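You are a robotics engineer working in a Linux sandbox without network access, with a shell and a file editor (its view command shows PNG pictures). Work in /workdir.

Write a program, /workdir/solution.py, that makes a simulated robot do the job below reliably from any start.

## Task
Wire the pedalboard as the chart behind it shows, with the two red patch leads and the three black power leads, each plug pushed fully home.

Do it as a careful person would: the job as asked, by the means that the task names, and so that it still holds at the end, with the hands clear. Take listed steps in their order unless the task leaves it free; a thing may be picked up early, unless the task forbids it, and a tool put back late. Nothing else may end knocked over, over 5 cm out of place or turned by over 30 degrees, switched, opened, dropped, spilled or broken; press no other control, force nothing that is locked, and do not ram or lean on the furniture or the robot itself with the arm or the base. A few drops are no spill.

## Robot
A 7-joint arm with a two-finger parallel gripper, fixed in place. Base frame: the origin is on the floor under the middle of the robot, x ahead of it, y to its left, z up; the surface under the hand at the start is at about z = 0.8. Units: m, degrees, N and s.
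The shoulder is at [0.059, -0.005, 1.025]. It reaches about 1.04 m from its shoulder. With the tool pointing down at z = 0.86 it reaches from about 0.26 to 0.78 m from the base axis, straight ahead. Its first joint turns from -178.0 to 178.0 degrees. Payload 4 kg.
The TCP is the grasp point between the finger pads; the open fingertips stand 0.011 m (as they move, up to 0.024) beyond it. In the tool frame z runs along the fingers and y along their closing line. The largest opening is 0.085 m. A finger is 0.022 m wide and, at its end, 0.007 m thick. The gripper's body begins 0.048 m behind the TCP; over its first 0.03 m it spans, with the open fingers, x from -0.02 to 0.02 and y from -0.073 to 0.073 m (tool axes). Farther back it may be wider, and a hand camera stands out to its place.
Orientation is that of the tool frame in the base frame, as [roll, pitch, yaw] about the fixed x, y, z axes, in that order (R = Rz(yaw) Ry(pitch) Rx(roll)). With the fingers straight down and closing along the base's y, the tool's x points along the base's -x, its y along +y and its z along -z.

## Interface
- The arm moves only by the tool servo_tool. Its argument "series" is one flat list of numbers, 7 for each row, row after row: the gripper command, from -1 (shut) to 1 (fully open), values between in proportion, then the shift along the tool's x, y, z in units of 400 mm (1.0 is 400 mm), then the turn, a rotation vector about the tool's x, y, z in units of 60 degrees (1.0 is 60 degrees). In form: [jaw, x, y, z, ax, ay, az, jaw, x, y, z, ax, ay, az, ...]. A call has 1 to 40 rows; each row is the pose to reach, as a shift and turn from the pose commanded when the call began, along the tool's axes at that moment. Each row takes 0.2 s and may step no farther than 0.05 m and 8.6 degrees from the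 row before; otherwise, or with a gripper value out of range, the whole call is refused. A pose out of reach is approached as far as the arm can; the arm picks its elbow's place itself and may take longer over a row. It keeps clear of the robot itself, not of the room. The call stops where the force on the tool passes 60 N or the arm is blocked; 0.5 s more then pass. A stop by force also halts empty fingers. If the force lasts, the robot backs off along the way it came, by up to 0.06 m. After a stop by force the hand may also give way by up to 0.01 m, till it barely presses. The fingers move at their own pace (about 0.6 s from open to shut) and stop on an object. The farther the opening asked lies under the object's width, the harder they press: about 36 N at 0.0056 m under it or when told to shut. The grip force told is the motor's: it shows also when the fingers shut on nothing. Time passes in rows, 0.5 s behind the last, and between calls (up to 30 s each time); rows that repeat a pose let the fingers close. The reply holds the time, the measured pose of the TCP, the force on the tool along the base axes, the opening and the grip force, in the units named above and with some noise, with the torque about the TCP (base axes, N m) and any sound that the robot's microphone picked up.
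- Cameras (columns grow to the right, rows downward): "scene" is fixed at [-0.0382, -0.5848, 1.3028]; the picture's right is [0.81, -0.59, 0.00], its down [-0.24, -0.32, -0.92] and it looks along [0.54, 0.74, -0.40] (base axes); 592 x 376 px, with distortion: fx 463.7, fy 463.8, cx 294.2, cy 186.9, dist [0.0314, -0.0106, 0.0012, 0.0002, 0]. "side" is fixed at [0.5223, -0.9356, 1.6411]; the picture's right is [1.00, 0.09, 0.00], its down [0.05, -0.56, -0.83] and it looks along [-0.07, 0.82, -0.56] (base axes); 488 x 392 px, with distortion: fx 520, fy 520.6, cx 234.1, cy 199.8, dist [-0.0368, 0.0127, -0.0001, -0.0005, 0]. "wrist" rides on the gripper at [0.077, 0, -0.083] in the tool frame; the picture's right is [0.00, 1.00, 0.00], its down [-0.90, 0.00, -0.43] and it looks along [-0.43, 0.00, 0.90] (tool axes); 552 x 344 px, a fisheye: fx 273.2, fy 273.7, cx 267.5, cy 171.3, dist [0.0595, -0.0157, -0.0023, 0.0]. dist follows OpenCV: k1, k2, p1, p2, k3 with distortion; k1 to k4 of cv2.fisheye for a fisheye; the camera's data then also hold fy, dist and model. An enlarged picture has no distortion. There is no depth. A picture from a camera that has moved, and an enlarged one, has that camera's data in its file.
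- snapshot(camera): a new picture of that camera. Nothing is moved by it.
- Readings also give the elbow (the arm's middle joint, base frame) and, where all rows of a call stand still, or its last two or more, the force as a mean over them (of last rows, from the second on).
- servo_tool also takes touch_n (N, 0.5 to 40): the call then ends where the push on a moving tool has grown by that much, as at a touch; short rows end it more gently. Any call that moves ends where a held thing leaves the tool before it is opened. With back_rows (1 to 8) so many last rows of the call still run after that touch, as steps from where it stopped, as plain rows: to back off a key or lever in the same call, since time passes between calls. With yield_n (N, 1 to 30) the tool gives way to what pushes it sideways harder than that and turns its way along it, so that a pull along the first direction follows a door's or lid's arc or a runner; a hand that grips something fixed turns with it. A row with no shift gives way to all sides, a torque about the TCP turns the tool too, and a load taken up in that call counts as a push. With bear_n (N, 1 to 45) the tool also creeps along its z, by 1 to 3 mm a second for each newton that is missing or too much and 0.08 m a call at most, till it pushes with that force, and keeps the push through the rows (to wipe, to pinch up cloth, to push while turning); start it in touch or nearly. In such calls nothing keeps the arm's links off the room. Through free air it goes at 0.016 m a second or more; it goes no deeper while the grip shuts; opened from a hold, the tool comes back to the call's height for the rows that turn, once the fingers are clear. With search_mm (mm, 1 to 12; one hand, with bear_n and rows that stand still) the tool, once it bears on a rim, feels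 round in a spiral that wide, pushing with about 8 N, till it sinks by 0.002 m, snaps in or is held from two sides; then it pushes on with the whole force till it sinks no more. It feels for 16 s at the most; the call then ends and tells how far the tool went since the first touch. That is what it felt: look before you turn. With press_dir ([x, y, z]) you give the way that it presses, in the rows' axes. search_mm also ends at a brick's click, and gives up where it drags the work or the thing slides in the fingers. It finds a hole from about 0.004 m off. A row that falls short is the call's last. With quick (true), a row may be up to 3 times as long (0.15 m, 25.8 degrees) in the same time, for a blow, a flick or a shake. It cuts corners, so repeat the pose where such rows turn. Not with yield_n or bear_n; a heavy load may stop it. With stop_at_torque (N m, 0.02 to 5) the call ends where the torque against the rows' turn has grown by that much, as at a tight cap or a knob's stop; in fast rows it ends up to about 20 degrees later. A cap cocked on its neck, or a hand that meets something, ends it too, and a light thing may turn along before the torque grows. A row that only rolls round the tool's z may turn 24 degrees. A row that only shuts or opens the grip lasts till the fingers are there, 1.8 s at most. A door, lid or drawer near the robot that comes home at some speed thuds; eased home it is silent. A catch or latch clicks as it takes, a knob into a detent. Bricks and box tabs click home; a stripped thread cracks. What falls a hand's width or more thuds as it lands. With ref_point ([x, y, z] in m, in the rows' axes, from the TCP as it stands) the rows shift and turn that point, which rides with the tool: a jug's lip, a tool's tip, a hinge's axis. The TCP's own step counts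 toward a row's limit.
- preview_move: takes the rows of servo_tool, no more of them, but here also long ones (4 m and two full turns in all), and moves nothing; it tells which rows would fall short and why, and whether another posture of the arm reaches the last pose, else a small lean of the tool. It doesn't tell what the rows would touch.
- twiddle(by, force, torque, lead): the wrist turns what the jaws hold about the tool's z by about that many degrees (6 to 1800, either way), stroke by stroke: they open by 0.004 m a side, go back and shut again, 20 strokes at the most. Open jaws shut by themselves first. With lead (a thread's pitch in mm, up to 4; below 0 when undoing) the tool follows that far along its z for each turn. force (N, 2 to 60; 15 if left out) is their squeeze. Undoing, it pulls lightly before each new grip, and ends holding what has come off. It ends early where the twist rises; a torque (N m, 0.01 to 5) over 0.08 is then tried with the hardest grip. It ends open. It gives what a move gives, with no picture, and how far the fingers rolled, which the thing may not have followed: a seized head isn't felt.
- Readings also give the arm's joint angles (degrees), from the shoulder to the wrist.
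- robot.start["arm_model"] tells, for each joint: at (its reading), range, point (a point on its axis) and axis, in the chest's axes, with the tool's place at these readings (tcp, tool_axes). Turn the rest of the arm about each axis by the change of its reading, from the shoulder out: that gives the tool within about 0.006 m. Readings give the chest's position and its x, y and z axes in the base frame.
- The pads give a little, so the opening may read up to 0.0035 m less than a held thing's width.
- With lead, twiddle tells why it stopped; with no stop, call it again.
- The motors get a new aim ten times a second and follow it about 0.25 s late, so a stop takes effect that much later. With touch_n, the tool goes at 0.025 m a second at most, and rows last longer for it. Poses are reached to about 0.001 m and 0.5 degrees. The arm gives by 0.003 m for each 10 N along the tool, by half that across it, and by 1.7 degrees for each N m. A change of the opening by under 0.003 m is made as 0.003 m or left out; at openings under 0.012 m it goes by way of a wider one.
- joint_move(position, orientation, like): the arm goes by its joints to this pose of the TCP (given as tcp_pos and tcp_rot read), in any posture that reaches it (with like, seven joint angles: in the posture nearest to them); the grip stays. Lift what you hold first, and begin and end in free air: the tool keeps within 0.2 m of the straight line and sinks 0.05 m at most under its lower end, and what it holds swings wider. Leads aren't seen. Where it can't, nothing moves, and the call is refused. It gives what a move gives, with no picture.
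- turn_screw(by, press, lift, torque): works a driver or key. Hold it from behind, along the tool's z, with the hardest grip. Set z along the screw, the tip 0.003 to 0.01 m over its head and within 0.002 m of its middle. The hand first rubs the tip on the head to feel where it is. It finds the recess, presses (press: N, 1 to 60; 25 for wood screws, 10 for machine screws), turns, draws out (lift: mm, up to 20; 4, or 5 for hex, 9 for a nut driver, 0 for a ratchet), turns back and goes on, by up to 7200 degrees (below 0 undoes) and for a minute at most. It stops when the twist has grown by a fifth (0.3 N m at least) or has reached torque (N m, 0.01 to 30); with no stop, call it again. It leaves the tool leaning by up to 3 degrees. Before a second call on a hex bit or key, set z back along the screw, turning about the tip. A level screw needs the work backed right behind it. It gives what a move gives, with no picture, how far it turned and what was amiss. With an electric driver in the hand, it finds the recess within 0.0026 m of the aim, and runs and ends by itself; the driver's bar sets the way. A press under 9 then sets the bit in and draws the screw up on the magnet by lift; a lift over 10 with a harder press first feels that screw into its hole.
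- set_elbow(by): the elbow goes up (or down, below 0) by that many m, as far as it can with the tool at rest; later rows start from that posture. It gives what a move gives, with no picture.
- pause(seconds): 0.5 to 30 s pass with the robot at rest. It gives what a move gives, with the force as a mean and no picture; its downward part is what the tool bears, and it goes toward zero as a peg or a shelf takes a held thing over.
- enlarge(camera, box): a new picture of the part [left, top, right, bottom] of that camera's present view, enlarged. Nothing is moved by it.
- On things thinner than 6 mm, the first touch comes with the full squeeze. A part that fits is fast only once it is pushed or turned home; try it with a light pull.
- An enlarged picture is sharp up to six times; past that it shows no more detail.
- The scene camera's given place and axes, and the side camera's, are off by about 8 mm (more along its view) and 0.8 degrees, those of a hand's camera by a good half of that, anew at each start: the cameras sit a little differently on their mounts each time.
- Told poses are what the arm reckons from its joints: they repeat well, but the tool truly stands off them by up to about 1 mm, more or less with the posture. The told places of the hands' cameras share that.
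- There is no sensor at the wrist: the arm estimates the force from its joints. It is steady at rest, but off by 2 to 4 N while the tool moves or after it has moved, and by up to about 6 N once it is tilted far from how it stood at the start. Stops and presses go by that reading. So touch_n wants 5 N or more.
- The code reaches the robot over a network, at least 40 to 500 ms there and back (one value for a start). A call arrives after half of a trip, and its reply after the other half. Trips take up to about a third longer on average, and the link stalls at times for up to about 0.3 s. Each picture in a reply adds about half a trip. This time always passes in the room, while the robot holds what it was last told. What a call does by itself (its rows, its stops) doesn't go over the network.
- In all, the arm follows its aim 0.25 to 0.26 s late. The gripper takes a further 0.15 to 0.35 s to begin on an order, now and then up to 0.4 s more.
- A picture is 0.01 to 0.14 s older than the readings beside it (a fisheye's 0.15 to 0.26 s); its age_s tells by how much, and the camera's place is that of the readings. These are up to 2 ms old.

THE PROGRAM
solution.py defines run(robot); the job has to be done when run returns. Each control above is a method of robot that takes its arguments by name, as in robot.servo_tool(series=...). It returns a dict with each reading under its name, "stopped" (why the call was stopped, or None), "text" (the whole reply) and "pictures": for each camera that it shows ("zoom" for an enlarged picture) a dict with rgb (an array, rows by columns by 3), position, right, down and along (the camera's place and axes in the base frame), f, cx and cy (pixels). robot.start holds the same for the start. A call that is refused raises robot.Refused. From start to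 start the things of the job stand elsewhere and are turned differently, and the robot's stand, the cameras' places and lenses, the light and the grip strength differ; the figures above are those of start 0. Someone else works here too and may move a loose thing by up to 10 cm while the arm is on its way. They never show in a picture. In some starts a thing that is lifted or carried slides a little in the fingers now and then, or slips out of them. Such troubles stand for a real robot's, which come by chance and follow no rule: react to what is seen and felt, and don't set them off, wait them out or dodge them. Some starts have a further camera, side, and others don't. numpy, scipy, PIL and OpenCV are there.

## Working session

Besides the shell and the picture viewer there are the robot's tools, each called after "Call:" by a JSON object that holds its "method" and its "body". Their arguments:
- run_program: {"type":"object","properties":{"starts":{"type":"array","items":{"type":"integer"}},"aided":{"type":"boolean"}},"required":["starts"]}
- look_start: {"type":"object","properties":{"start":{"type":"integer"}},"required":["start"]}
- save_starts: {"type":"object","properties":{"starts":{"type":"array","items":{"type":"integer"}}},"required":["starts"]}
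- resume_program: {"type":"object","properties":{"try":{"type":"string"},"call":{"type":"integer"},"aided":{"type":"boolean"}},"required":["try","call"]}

Start 0 reads:
time: 0.0
tcp_pos: [0.3605, -0.107, 1.1436]
tcp_rot: [179.8, 0.1, -180.0]
force: [0.0, 0.0, 0.0]
moment: [0.0, 0.0, 0.0]
opening: 0.0853
gripper_force: 0.0
joint angles: [-15.5, 0.5, 4.6, 88.1, -0.3, 91.4, -159.9]
elbow: [0.063, -0.006, 1.446]
chest position: [-0.0001, -0.0, 1.0249]
chest axes: [[1.0, 0.0, 0.0], [0.0, 1.0, 0.0], [0.0, 0.0, 1.0]]
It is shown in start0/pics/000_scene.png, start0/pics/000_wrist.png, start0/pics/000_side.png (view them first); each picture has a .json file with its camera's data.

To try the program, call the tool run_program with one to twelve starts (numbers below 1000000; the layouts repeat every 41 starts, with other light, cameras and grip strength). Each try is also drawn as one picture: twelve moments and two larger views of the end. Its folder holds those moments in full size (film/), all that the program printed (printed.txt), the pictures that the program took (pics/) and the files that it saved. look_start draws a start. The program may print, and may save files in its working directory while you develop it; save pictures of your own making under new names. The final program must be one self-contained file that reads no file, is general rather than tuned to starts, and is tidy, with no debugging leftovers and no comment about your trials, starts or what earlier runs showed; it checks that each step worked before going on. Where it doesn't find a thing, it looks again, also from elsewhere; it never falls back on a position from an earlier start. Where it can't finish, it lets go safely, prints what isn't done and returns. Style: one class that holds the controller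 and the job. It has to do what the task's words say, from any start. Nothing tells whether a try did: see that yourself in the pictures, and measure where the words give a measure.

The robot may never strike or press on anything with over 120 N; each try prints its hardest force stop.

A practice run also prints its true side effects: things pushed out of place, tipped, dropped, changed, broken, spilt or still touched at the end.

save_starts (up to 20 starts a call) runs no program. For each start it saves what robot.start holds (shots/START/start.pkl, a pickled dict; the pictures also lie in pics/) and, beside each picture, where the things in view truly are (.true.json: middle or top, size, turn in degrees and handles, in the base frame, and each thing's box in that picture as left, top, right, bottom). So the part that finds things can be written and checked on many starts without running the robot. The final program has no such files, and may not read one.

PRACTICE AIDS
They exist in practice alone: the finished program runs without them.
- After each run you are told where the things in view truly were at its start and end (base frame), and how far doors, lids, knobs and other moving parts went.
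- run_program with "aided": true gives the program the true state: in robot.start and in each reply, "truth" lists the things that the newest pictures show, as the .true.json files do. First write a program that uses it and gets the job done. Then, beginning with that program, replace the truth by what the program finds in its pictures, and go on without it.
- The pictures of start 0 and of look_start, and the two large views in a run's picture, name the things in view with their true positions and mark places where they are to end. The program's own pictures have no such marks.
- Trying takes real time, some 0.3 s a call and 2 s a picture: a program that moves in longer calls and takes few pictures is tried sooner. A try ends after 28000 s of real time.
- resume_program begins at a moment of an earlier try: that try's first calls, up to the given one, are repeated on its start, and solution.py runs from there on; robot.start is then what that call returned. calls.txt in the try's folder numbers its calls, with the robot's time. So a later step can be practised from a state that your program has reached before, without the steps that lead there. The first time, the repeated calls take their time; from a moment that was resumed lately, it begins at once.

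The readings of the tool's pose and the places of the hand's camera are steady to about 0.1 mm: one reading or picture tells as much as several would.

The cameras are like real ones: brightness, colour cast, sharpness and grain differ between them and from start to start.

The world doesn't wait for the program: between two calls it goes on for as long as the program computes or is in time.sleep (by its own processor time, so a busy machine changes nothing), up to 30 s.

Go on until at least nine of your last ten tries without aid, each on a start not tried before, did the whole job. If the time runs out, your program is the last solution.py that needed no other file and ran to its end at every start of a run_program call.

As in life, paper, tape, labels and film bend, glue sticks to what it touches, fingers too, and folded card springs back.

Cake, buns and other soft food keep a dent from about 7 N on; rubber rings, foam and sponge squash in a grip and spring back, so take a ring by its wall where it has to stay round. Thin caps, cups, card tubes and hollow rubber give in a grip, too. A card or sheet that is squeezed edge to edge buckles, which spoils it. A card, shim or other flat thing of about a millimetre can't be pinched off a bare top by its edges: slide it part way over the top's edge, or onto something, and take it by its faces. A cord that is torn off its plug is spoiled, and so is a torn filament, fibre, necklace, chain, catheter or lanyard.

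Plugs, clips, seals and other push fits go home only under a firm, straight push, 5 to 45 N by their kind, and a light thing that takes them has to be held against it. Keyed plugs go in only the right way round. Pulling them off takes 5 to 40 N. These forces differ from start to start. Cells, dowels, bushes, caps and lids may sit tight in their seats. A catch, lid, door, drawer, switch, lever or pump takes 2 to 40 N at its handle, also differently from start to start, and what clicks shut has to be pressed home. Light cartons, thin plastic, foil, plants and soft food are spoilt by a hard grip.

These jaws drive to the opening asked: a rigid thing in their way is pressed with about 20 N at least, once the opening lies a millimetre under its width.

```bash
cd /workdir && ls -laR . | head -50 && cat start0/pics/*.json; nproc; free -g; python3 --version
```

```text
.:
total 16
drwxr-xr-x  4 agent agent 4096 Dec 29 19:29 .
drwxr-xr-x 22 root  root  4096 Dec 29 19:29 ..
drwxr-xr-x  2 agent agent 4096 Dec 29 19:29 pics
drwxr-xr-x  3 agent agent 4096 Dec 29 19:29 start0

./pics:
total 8
drwxr-xr-x 2 agent agent 4096 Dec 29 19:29 .
drwxr-xr-x 4 agent agent 4096 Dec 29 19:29 ..

./start0:
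total 12
drwxr-xr-x 3 agent agent 4096 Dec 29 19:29 .
drwxr-xr-x 4 agent agent 4096 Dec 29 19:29 ..
drwxr-xr-x 2 agent agent 4096 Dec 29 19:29 pics

./start0/pics:
total 880
drwxr-xr-x 2 agent agent   4096 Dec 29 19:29 .
drwxr-xr-x 3 agent agent   4096 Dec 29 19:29 ..
-rw-r--r-- 1 agent agent    276 Jan  1  1970 000_scene.json
-rw-r--r-- 1 agent agent 310821 Jan  1  1970 000_scene.png
-rw-r--r-- 1 agent agent    277 Jan  1  1970 000_side.json
-rw-r--r-- 1 agent agent 318501 Jan  1  1970 000_side.png
-rw-r--r-- 1 agent agent    268 Jan  1  1970 000_wrist.json
-rw-r--r-- 1 agent agent 247618 Jan  1  1970 000_wrist.png
{"position": [-0.0382, -0.5848, 1.3028], "right": [0.8072, -0.5903, 0.0], "down": [-0.236, -0.3227, -0.9166], "along": [0.541, 0.7399, -0.3998], "f": 463.7, "cx": 294.2, "cy": 186.9, "fy": 463.8, "dist": [0.0314, -0.0106, 0.0012, 0.0002, 0], "model": "radial", "age_s": 0.034}{"position": [0.5223, -0.9356, 1.6411], "right": [0.9964, 0.085, 0.0], "down": [0.0477, -0.5592, -0.8277], "along": [-0.0703, 0.8247, -0.5612], "f": 520.0, "cx": 234.1, "cy": 199.8, "fy": 520.6, "dist": [-0.0368, 0.0127, -0.0001, -0.0005, 0], "model": "radial", "age_s": 0.035}{"position": [0.2827, -0.1072, 1.227], "right": [0.0021, 1.0, 0.0032], "down": [0.9021, -0.0032, 0.4315], "along": [0.4315, 0.002, -0.9021], "f": 273.2, "cx": 267.5, "cy": 171.3, "fy": 273.7, "dist": [0.0595, -0.0157, -0.0023, 0.0], "model": "fisheye", "age_s": 0.255}2
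               total        used        free      shared  buff/cache   available
Mem:               3           0           3           0           0           3
Swap:              0           0           0
Python 3.13.15
```

View /workdir/start0/pics/000_scene.png

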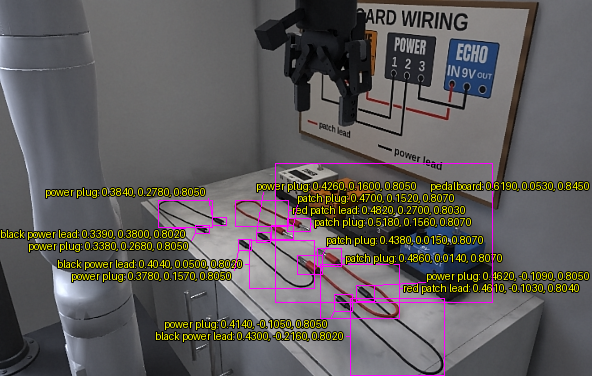

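View /workdir/start0/pics/000_wrist.png

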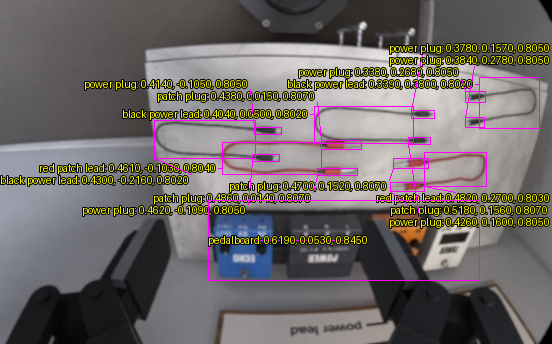

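View /workdir/start0/pics/000_side.png

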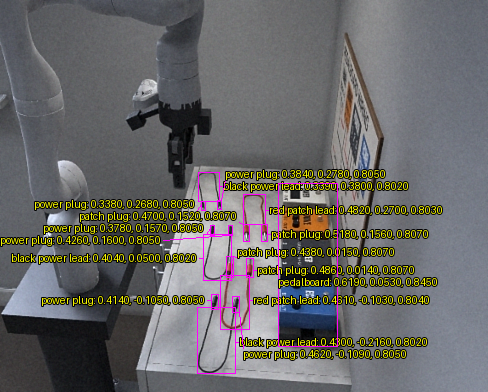

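Call:
{"method": "save_starts", "body": {"starts": [0,1,2,3,4,5,6,7,8,9,10,11,12,13,14,15,16,17,18,19]}}

```text
shots/0: start.pkl, pics/000_scene.true.json, pics/000_wrist.true.json, pics/000_side.true.json
shots/1: start.pkl, pics/000_scene.true.json, pics/000_wrist.true.json, pics/000_side.true.json
shots/2: start.pkl, pics/000_scene.true.json, pics/000_wrist.true.json, pics/000_side.true.json
shots/3: start.pkl, pics/000_scene.true.json, pics/000_wrist.true.json, pics/000_side.true.json
shots/4: start.pkl, pics/000_scene.true.json, pics/000_wrist.true.json, pics/000_side.true.json
shots/5: start.pkl, pics/000_scene.true.json, pics/000_wrist.true.json, pics/000_side.true.json
shots/6: start.pkl, pics/000_scene.true.json, pics/000_wrist.true.json, pics/000_side.true.json
shots/7: start.pkl, pics/000_scene.true.json, pics/000_wrist.true.json, pics/000_side.true.json
shots/8: start.pkl, pics/000_scene.true.json, pics/000_wrist.true.json, pics/000_side.true.json
shots/9: start.pkl, pics/000_scene.true.json, pics/000_wrist.true.json, pics/000_side.true.json
shots/10: start.pkl, pics/000_scene.true.json, pics/000_wrist.true.json, pics/000_side.true.json
shots/11: start.pkl, pics/000_scene.true.json, pics/000_wrist.true.json, pics/000_side.true.json
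shots/12: start.pkl, pics/000_scene.true.json, pics/000_wrist.true.json, pics/000_side.true.json
shots/13: start.pkl, pics/000_scene.true.json, pics/000_wrist.true.json, pics/000_side.true.json
shots/14: start.pkl, pics/000_scene.true.json, pics/000_wrist.true.json, pics/000_side.true.json
shots/15: start.pkl, pics/000_scene.true.json, pics/000_wrist.true.json, pics/000_side.true.json
shots/16: start.pkl, pics/000_scene.true.json, pics/000_wrist.true.json, pics/000_side.true.json
shots/17: start.pkl, pics/000_scene.true.json, pics/000_wrist.true.json, pics/000_side.true.json
shots/18: start.pkl, pics/000_scene.true.json, pics/000_wrist.true.json, pics/000_side.true.json
shots/19: start.pkl, pics/000_scene.true.json, pics/000_wrist.true.json, pics/000_side.true.json
```

Call:
{"method": "save_starts", "body": {"starts": [20,21,22,23,24,25,26,27,28,29,30,31,32,33,34,35,36,37,38,39]}}

```text
shots/20: start.pkl, pics/000_scene.true.json, pics/000_wrist.true.json, pics/000_side.true.json
shots/21: start.pkl, pics/000_scene.true.json, pics/000_wrist.true.json, pics/000_side.true.json
shots/22: start.pkl, pics/000_scene.true.json, pics/000_wrist.true.json, pics/000_side.true.json
shots/23: start.pkl, pics/000_scene.true.json, pics/000_wrist.true.json, pics/000_side.true.json
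shots/24: start.pkl, pics/000_scene.true.json, pics/000_wrist.true.json, pics/000_side.true.json
shots/25: start.pkl, pics/000_scene.true.json, pics/000_wrist.true.json, pics/000_side.true.json
shots/26: start.pkl, pics/000_scene.true.json, pics/000_wrist.true.json, pics/000_side.true.json
shots/27: start.pkl, pics/000_scene.true.json, pics/000_wrist.true.json, pics/000_side.true.json
shots/28: start.pkl, pics/000_scene.true.json, pics/000_wrist.true.json, pics/000_side.true.json
shots/29: start.pkl, pics/000_scene.true.json, pics/000_wrist.true.json, pics/000_side.true.json
shots/30: start.pkl, pics/000_scene.true.json, pics/000_wrist.true.json, pics/000_side.true.json
shots/31: start.pkl, pics/000_scene.true.json, pics/000_wrist.true.json, pics/000_side.true.json
shots/32: start.pkl, pics/000_scene.true.json, pics/000_wrist.true.json, pics/000_side.true.json
shots/33: start.pkl, pics/000_scene.true.json, pics/000_wrist.true.json, pics/000_side.true.json
shots/34: start.pkl, pics/000_scene.true.json, pics/000_wrist.true.json, pics/000_side.true.json
shots/35: start.pkl, pics/000_scene.true.json, pics/000_wrist.true.json, pics/000_side.true.json
shots/36: start.pkl, pics/000_scene.true.json, pics/000_wrist.true.json, pics/000_side.true.json
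shots/37: start.pkl, pics/000_scene.true.json, pics/000_wrist.true.json, pics/000_side.true.json
shots/38: start.pkl, pics/000_scene.true.json, pics/000_wrist.true.json, pics/000_side.true.json
shots/39: start.pkl, pics/000_scene.true.json, pics/000_wrist.true.json, pics/000_side.true.json
```

```bash
cd /workdir && ls shots/0 shots/0/pics; cat shots/0/pics/000_scene.true.json; echo; python3 -c "
import pickle
d=pickle.load(open('shots/0/start.pkl','rb'))
for k,v in d.items():
    if k=='pictures':
        for c,p in v.items(): print(c,{a:(b.shape if a=='rgb' else b) for a,b in p.items()})
    else: print(k,repr(v))
"; pip list 2>/dev/null
```

```text
shots/0:
pics
start.pkl

shots/0/pics:
000_scene.json
000_scene.png
000_scene.true.json
000_side.json
000_side.png
000_side.true.json
000_wrist.json
000_wrist.png
000_wrist.true.json
{"time_s": 0.0, "things": [{"name": "red patch lead", "centre": [0.482, 0.27, 0.803], "corners": [[0.497, 0.338, 0.803], [0.456, 0.331, 0.803], [0.467, 0.184, 0.807], [0.514, 0.189, 0.807]], "top_z": 0.807, "box": [235, 200, 288, 226]}, {"name": "patch plug", "centre": [0.47, 0.152, 0.807], "size": [0.014, 0.014, 0.07], "yaw": 105.0, "tilt": 90, "foot_top_z": [0.8, 0.814], "box": [271, 225, 293, 239]}, {"name": "patch plug", "centre": [0.518, 0.156, 0.807], "size": [0.014, 0.014, 0.07], "yaw": 175.0, "tilt": 90, "foot_top_z": [0.8, 0.814], "box": [287, 218, 310, 231]}, {"name": "red patch lead", "centre": [0.461, -0.103, 0.804], "corners": [[0.486, -0.019, 0.807], [0.437, -0.018, 0.807], [0.443, -0.172, 0.806], [0.473, -0.175, 0.805]], "top_z": 0.807, "box": [320, 264, 399, 318]}, {"name": "patch plug", "centre": [0.438, 0.015, 0.807], "size": [0.014, 0.014, 0.07], "yaw": 178.0, "tilt": 90, "foot_top_z": [0.8, 0.814], "box": [297, 255, 322, 274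]}, {"name": "patch plug", "centre": [0.486, 0.014, 0.807], "size": [0.014, 0.014, 0.07], "yaw": 179.0, "tilt": 90, "foot_top_z": [0.8, 0.814], "box": [317, 248, 341, 266]}, {"name": "black power lead", "centre": [0.339, 0.38, 0.802], "corners": [[0.342, 0.456, 0.802], [0.308, 0.445, 0.802], [0.333, 0.287, 0.806], [0.38, 0.297, 0.806]], "top_z": 0.806, "box": [158, 200, 212, 227]}, {"name": "power plug", "centre": [0.338, 0.268, 0.805], "size": [0.011, 0.011, 0.044], "yaw": -179.0, "tilt": 90, "foot_top_z": [0.8, 0.811], "box": [195, 225, 209, 233]}, {"name": "power plug", "centre": [0.384, 0.278, 0.805], "size": [0.011, 0.011, 0.044], "yaw": 107.0, "tilt": 90, "foot_top_z": [0.8, 0.811], "box": [212, 217, 226, 225]}, {"name": "black power lead", "centre": [0.404, 0.05, 0.802], "corners": [[0.427, 0.14, 0.806], [0.379, 0.138, 0.806], [0.386, -0.024, 0.802], [0.417, -0.022, 0.802]], "top_z": 0.806, "box": [249, 240, 314, 288]}, {"name": "power plug", "centre": [0.378, 0.157, 0.805], "size": [0.011, 0.011, 0.044], "yaw": 176.0, "tilt": 90, "foot_top_z": [0.8, 0.811], "box": [238, 239, 251, 250]}, {"name": "power plug", "centre": [0.426, 0.16, 0.805], "size": [0.011, 0.011, 0.044], "yaw": 14.0, "tilt": 90, "foot_top_z": [0.8, 0.811], "box": [256, 232, 270, 242]}, {"name": "black power lead", "centre": [0.43, -0.216, 0.802], "corners": [[0.413, -0.125, 0.806], [0.406, -0.287, 0.802], [0.441, -0.287, 0.802], [0.46, -0.129, 0.806]], "top_z": 0.806, "box": [350, 298, 444, 375]}, {"name": "power plug", "centre": [0.414, -0.105, 0.805], "size": [0.011, 0.011, 0.044], "yaw": 166.0, "tilt": 90, "foot_top_z": [0.8, 0.811], "box": [334, 294, 352, 311]}, {"name": "power plug", "centre": [0.462, -0.109, 0.805], "size": [0.011, 0.011, 0.044], "yaw": 5.0, "tilt": 90, "foot_top_z": [0.8,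 0.811], "box": [356, 285, 374, 301]}, {"name": "pedalboard", "centre": [0.619, 0.053, 0.845], "size": [0.53, 0.12, 0.09], "yaw": -91.0, "tilt": 0, "foot_top_z": [0.8, 0.89], "box": [275, 163, 492, 302]}]}
stopped None
text 'time: 0.0\ntcp_pos: [0.3605, -0.107, 1.1436]\ntcp_rot: [179.8, 0.1, -180.0]\nforce: [0.0, 0.0, 0.0]\nmoment: [0.0, 0.0, 0.0]\nopening: 0.0853\ngripper_force: 0.0\njoint angles: [-15.5, 0.5, 4.6, 88.1, -0.3, 91.4, -159.9]\nelbow: [0.063, -0.006, 1.446]\nchest position: [-0.0001, -0.0, 1.0249]\nchest axes: [[1.0, 0.0, 0.0], [0.0, 1.0, 0.0], [0.0, 0.0, 1.0]]'
time 0.0
tcp_pos [0.3605, -0.107, 1.1436]
tcp_rot [179.8, 0.1, -180.0]
force [0.0, 0.0, 0.0]
moment [0.0, 0.0, 0.0]
opening 0.0853
gripper_force 0.0
joint angles [-15.5, 0.5, 4.6, 88.1, -0.3, 91.4, -159.9]
elbow [0.063, -0.006, 1.446]
chest position [-0.0001, -0.0, 1.0249]
chest axes [[1.0, 0.0, 0.0], [0.0, 1.0, 0.0], [0.0, 0.0, 1.0]]
scene {'position': array([-0.0382, -0.5848,  1.3028]), 'right': array([ 0.8072, -0.5903,  0.    ]), 'down': array([-0.236 , -0.3227, -0.9166]), 'along': array([ 0.541 ,  0.7399, -0.3998]), 'f': 463.7, 'cx': 294.2, 'cy': 186.9, 'fy': 463.8, 'dist': array([ 0.0314, -0.0106,  0.0012,  0.0002,  0.    ]), 'model': 'radial', 'age_s': 0.034, 'rgb': (376, 592, 3)}
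wrist {'position': array([ 0.2827, -0.1072,  1.227 ]), 'right': array([0.0021, 1.    , 0.0032]), 'down': array([ 0.9021, -0.0032,  0.4315]), 'along': array([ 0.4315,  0.002 , -0.9021]), 'f': 273.2, 'cx': 267.5, 'cy': 171.3, 'fy': 273.7, 'dist': array([ 0.0595, -0.0157, -0.0023,  0.    ]), 'model': 'fisheye', 'age_s': 0.255, 'rgb': (344, 552, 3)}
side {'position': array([ 0.5223, -0.9356,  1.6411]), 'right': array([0.9964, 0.085 , 0.    ]), 'down': array([ 0.0477, -0.5592, -0.8277]), 'along': array([-0.0703,  0.8247, -0.5612]), 'f': 520.0, 'cx': 234.1, 'cy': 199.8, 'fy': 520.6, 'dist': array([-0.0368,  0.0127, -0.0001, -0.0005,  0.    ]), 'model': 'radial', 'age_s': 0.035, 'rgb': (392, 488, 3)}
arm_model {'at': [-15.55, 0.53, 4.56, 88.09, -0.27, 91.4, -159.95], 'range': [[-175.0, 175.0], [-126.0, 126.0], [-175.0, 175.0], [2.0, 145.0], [-175.0, 175.0], [-117.0, 117.0], [-175.0, 175.0]], 'point': [[0.06, 0.0, -0.1284], [0.0586, -0.0052, 0.0], [0.0587, -0.0118, 0.2104], [0.0628, -0.0064, 0.4207], [0.2606, -0.072, 0.4258], [0.3601, -0.1082, 0.4283], [0.3604, -0.1074, 0.2609]], 'axis': [[0.0, 0.0, 1.0], [0.268, 0.9634, 0.0], [-0.0089, 0.0025, -1.0], [0.3437, 0.9391, -0.0007], [-0.9388, 0.3436, -0.0242], [0.3436, 0.9391, 0.0039], [-0.0011, -0.0038, 1.0]], 'slides': [False, False, False, False, False, False, False], 'tcp': [0.3606, -0.1069, 0.1188], 'tool_axes': [[-1.0, 0.0008, -0.0011], [0.0008, 1.0, 0.0038], [0.0011, 0.0038, -1.0]]}
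```

```bash
cd /workdir && mkdir -p tmp && cat > mont.py <<'E'
import pickle,sys,numpy as np,cv2
def mont(starts,cam,out,cols=3,scale=1.0):
    ims=[]
    for s in starts:
        d=pickle.load(open(f'shots/{s}/start.pkl','rb'))
        if cam not in d['pictures']: continue
        im=d['pictures'][cam]['rgb'][:,:,::-1].copy()
        if scale!=1: im=cv2.resize(im,None,fx=scale,fy=scale,interpolation=cv2.INTER_CUBIC)
        cv2.putText(im,str(s),(5,20),0,0.7,(0,255,255),2)
        ims.append(im)
    H=max(i.shape[0] for i in ims);W=max(i.shape[1] for i in ims)
    rows=(len(ims)+cols-1)//cols
    M=np.zeros((rows*H,cols*W,3),np.uint8)
    for k,i in enumerate(ims):
        M[k//cols*H:k//cols*H+i.shape[0],k%cols*W:k%cols*W+i.shape[1]]=i
    cv2.imwrite(out,M)
if __name__=='__main__':
    mont(range(0,9),'scene','tmp/m_scene.png')
    mont(range(0,9),'wrist','tmp/m_wrist.png')
E
python3 mont.py; python3 -c "import cv2,scipy,numpy,PIL;print(cv2.__version__,scipy.__version__,numpy.__version__,PIL.__version__)"; python3 -c "import matplotlib" ; python3 -c "import torch"; python3 -c "import sklearn"; which gcc g++; fc-list | head
```

```text
4.12.0 1.16.1 2.3.5 12.3.0Traceback (most recent call last):
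  File "<string>", line 1, in <module>
    import matplotlib
ModuleNotFoundError: No module named 'matplotlib'
Traceback (most recent call last):
  File "<string>", line 1, in <module>
    import torch
ModuleNotFoundError: No module named 'torch'
Traceback (most recent call last):
  File "<string>", line 1, in <module>
    import sklearn
ModuleNotFoundError: No module named 'sklearn'
which: no gcc in (/usr/local/sbin:/usr/local/bin:/usr/sbin:/usr/bin:/sbin:/bin)
which: no g++ in (/usr/local/sbin:/usr/local/bin:/usr/sbin:/usr/bin:/sbin:/bin)
bash: fc-list: command not found
```

View /workdir/tmp/m_scene.png

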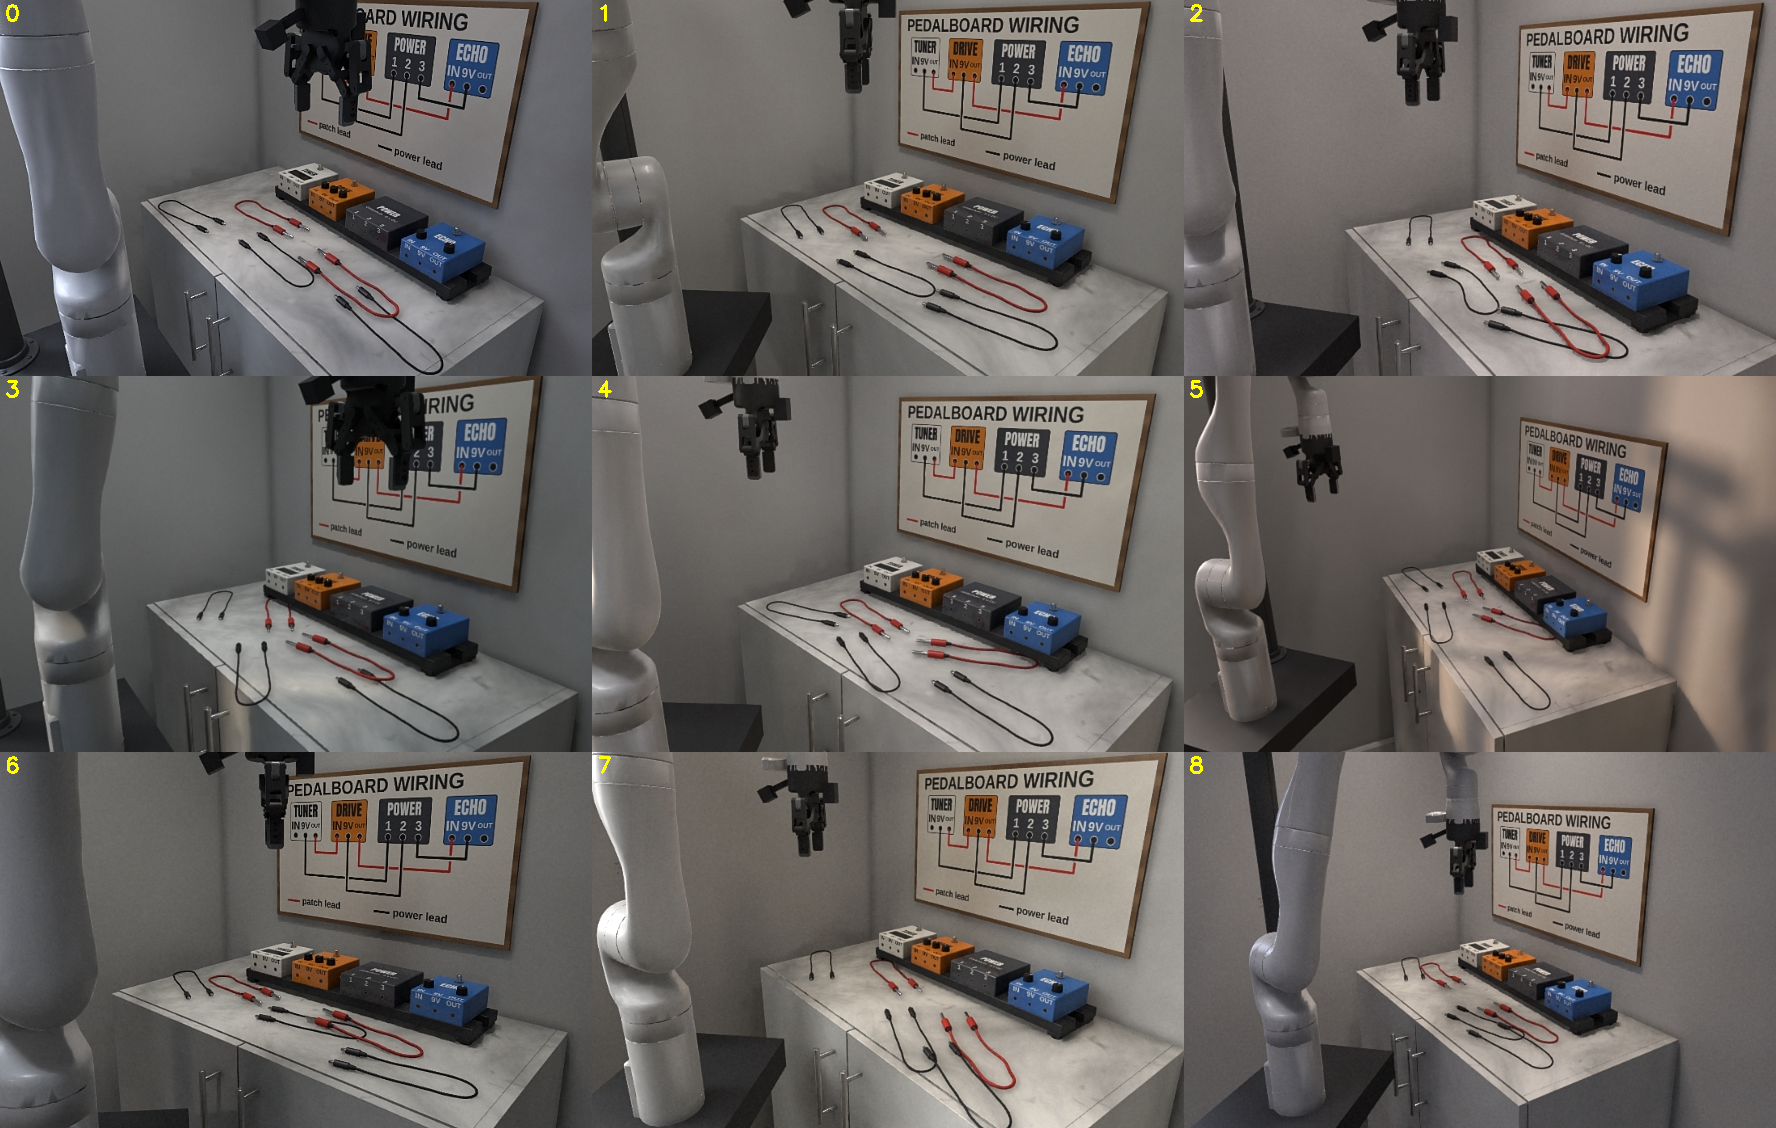

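View /workdir/tmp/m_wrist.png

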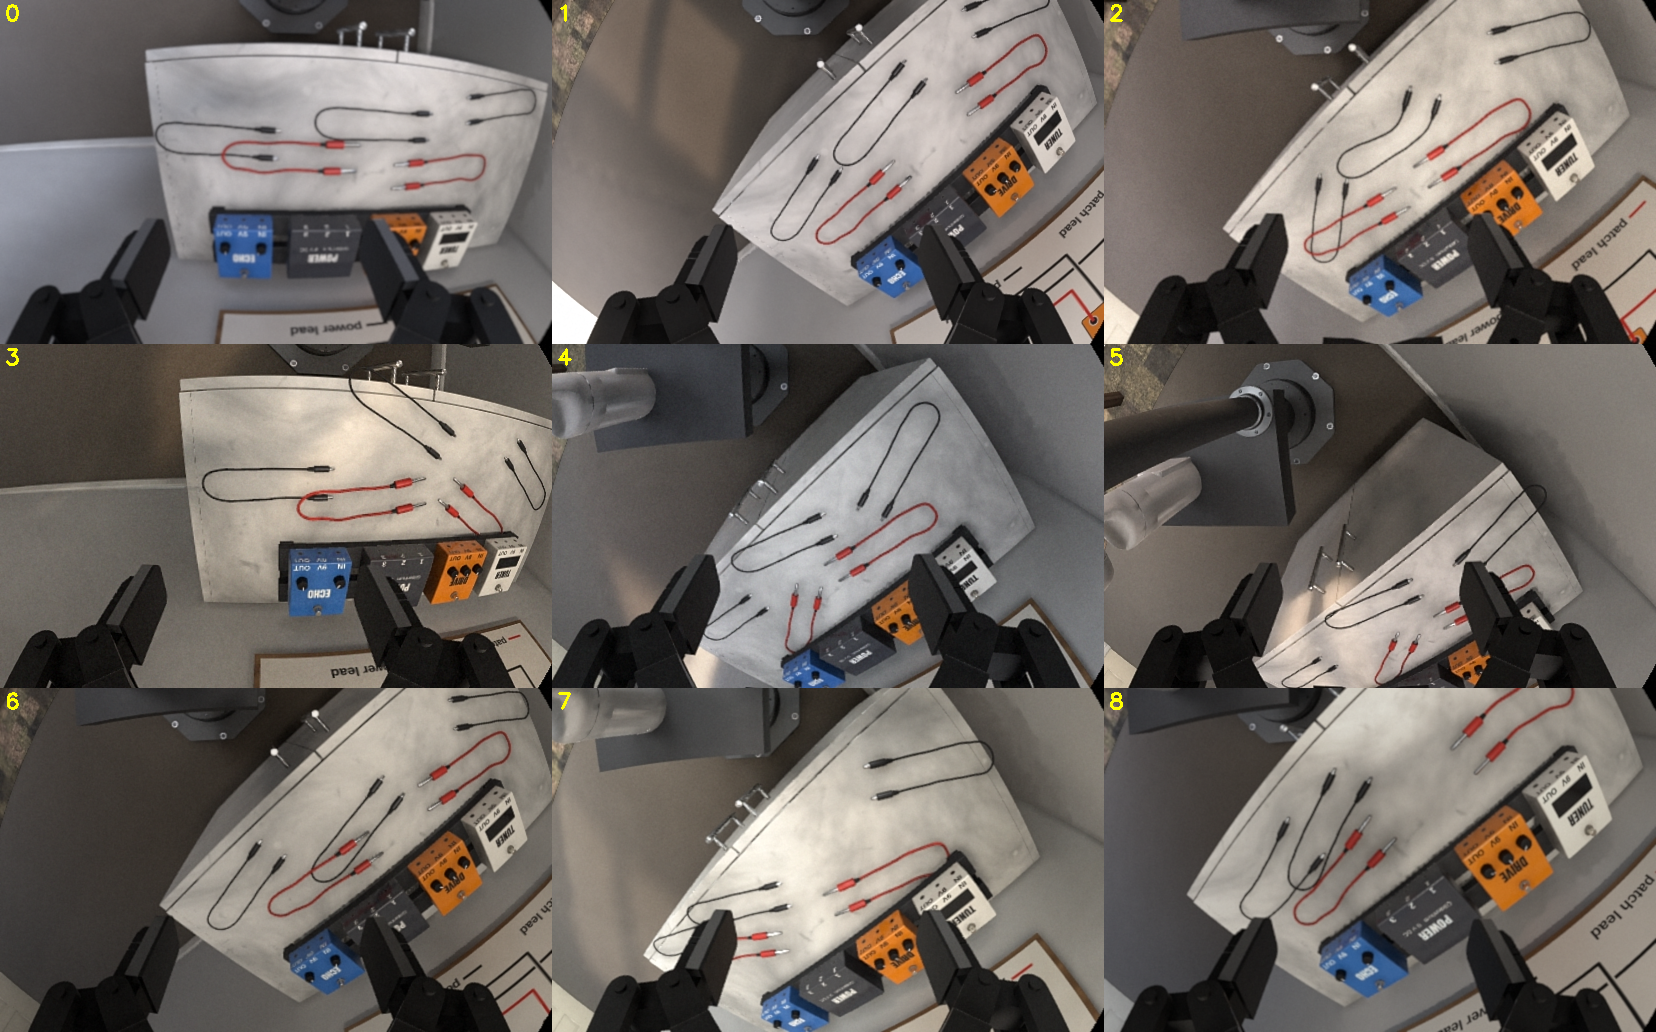

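```bash
cd /workdir && python3 -c "
from mont import mont
mont(range(9,25),'scene','tmp/m_scene.png',4,0.85)
mont(range(25,40),'scene','tmp/m_scene2.png',4,0.85)
import json,pickle
for s in range(40):
    d=pickle.load(open(f'shots/{s}/start.pkl','rb'))
    t=json.load(open(f'shots/{s}/pics/000_scene.true.json'))
    pb=[x for x in t['things'] if x['name']=='pedalboard'][0]
    print(s,list(d['pictures']),d['tcp_pos'],d['tcp_rot'],d['chest position'],pb['centre'],pb['size'],pb['yaw'],len(t['things']),d['pictures']['wrist']['rgb'].shape,d['pictures']['wrist']['f'])
"
```

```text
0 ['scene', 'wrist', 'side'] [0.3605, -0.107, 1.1436] [179.8, 0.1, -180.0] [-0.0001, -0.0, 1.0249] [0.619, 0.053, 0.845] [0.53, 0.12, 0.09] -91.0 16 (344, 552, 3) 273.2Traceback (most recent call last):
  File "<string>", line 9, in <module>
    pb=[x for x in t['things'] if x['name']=='pedalboard'][0]
       ~~~~~~~~~~~~~~~~~~~~~~~~~~~~~~~~~~~~~~~~~~~~~~~~~~~^^^
IndexError: list index out of range
```

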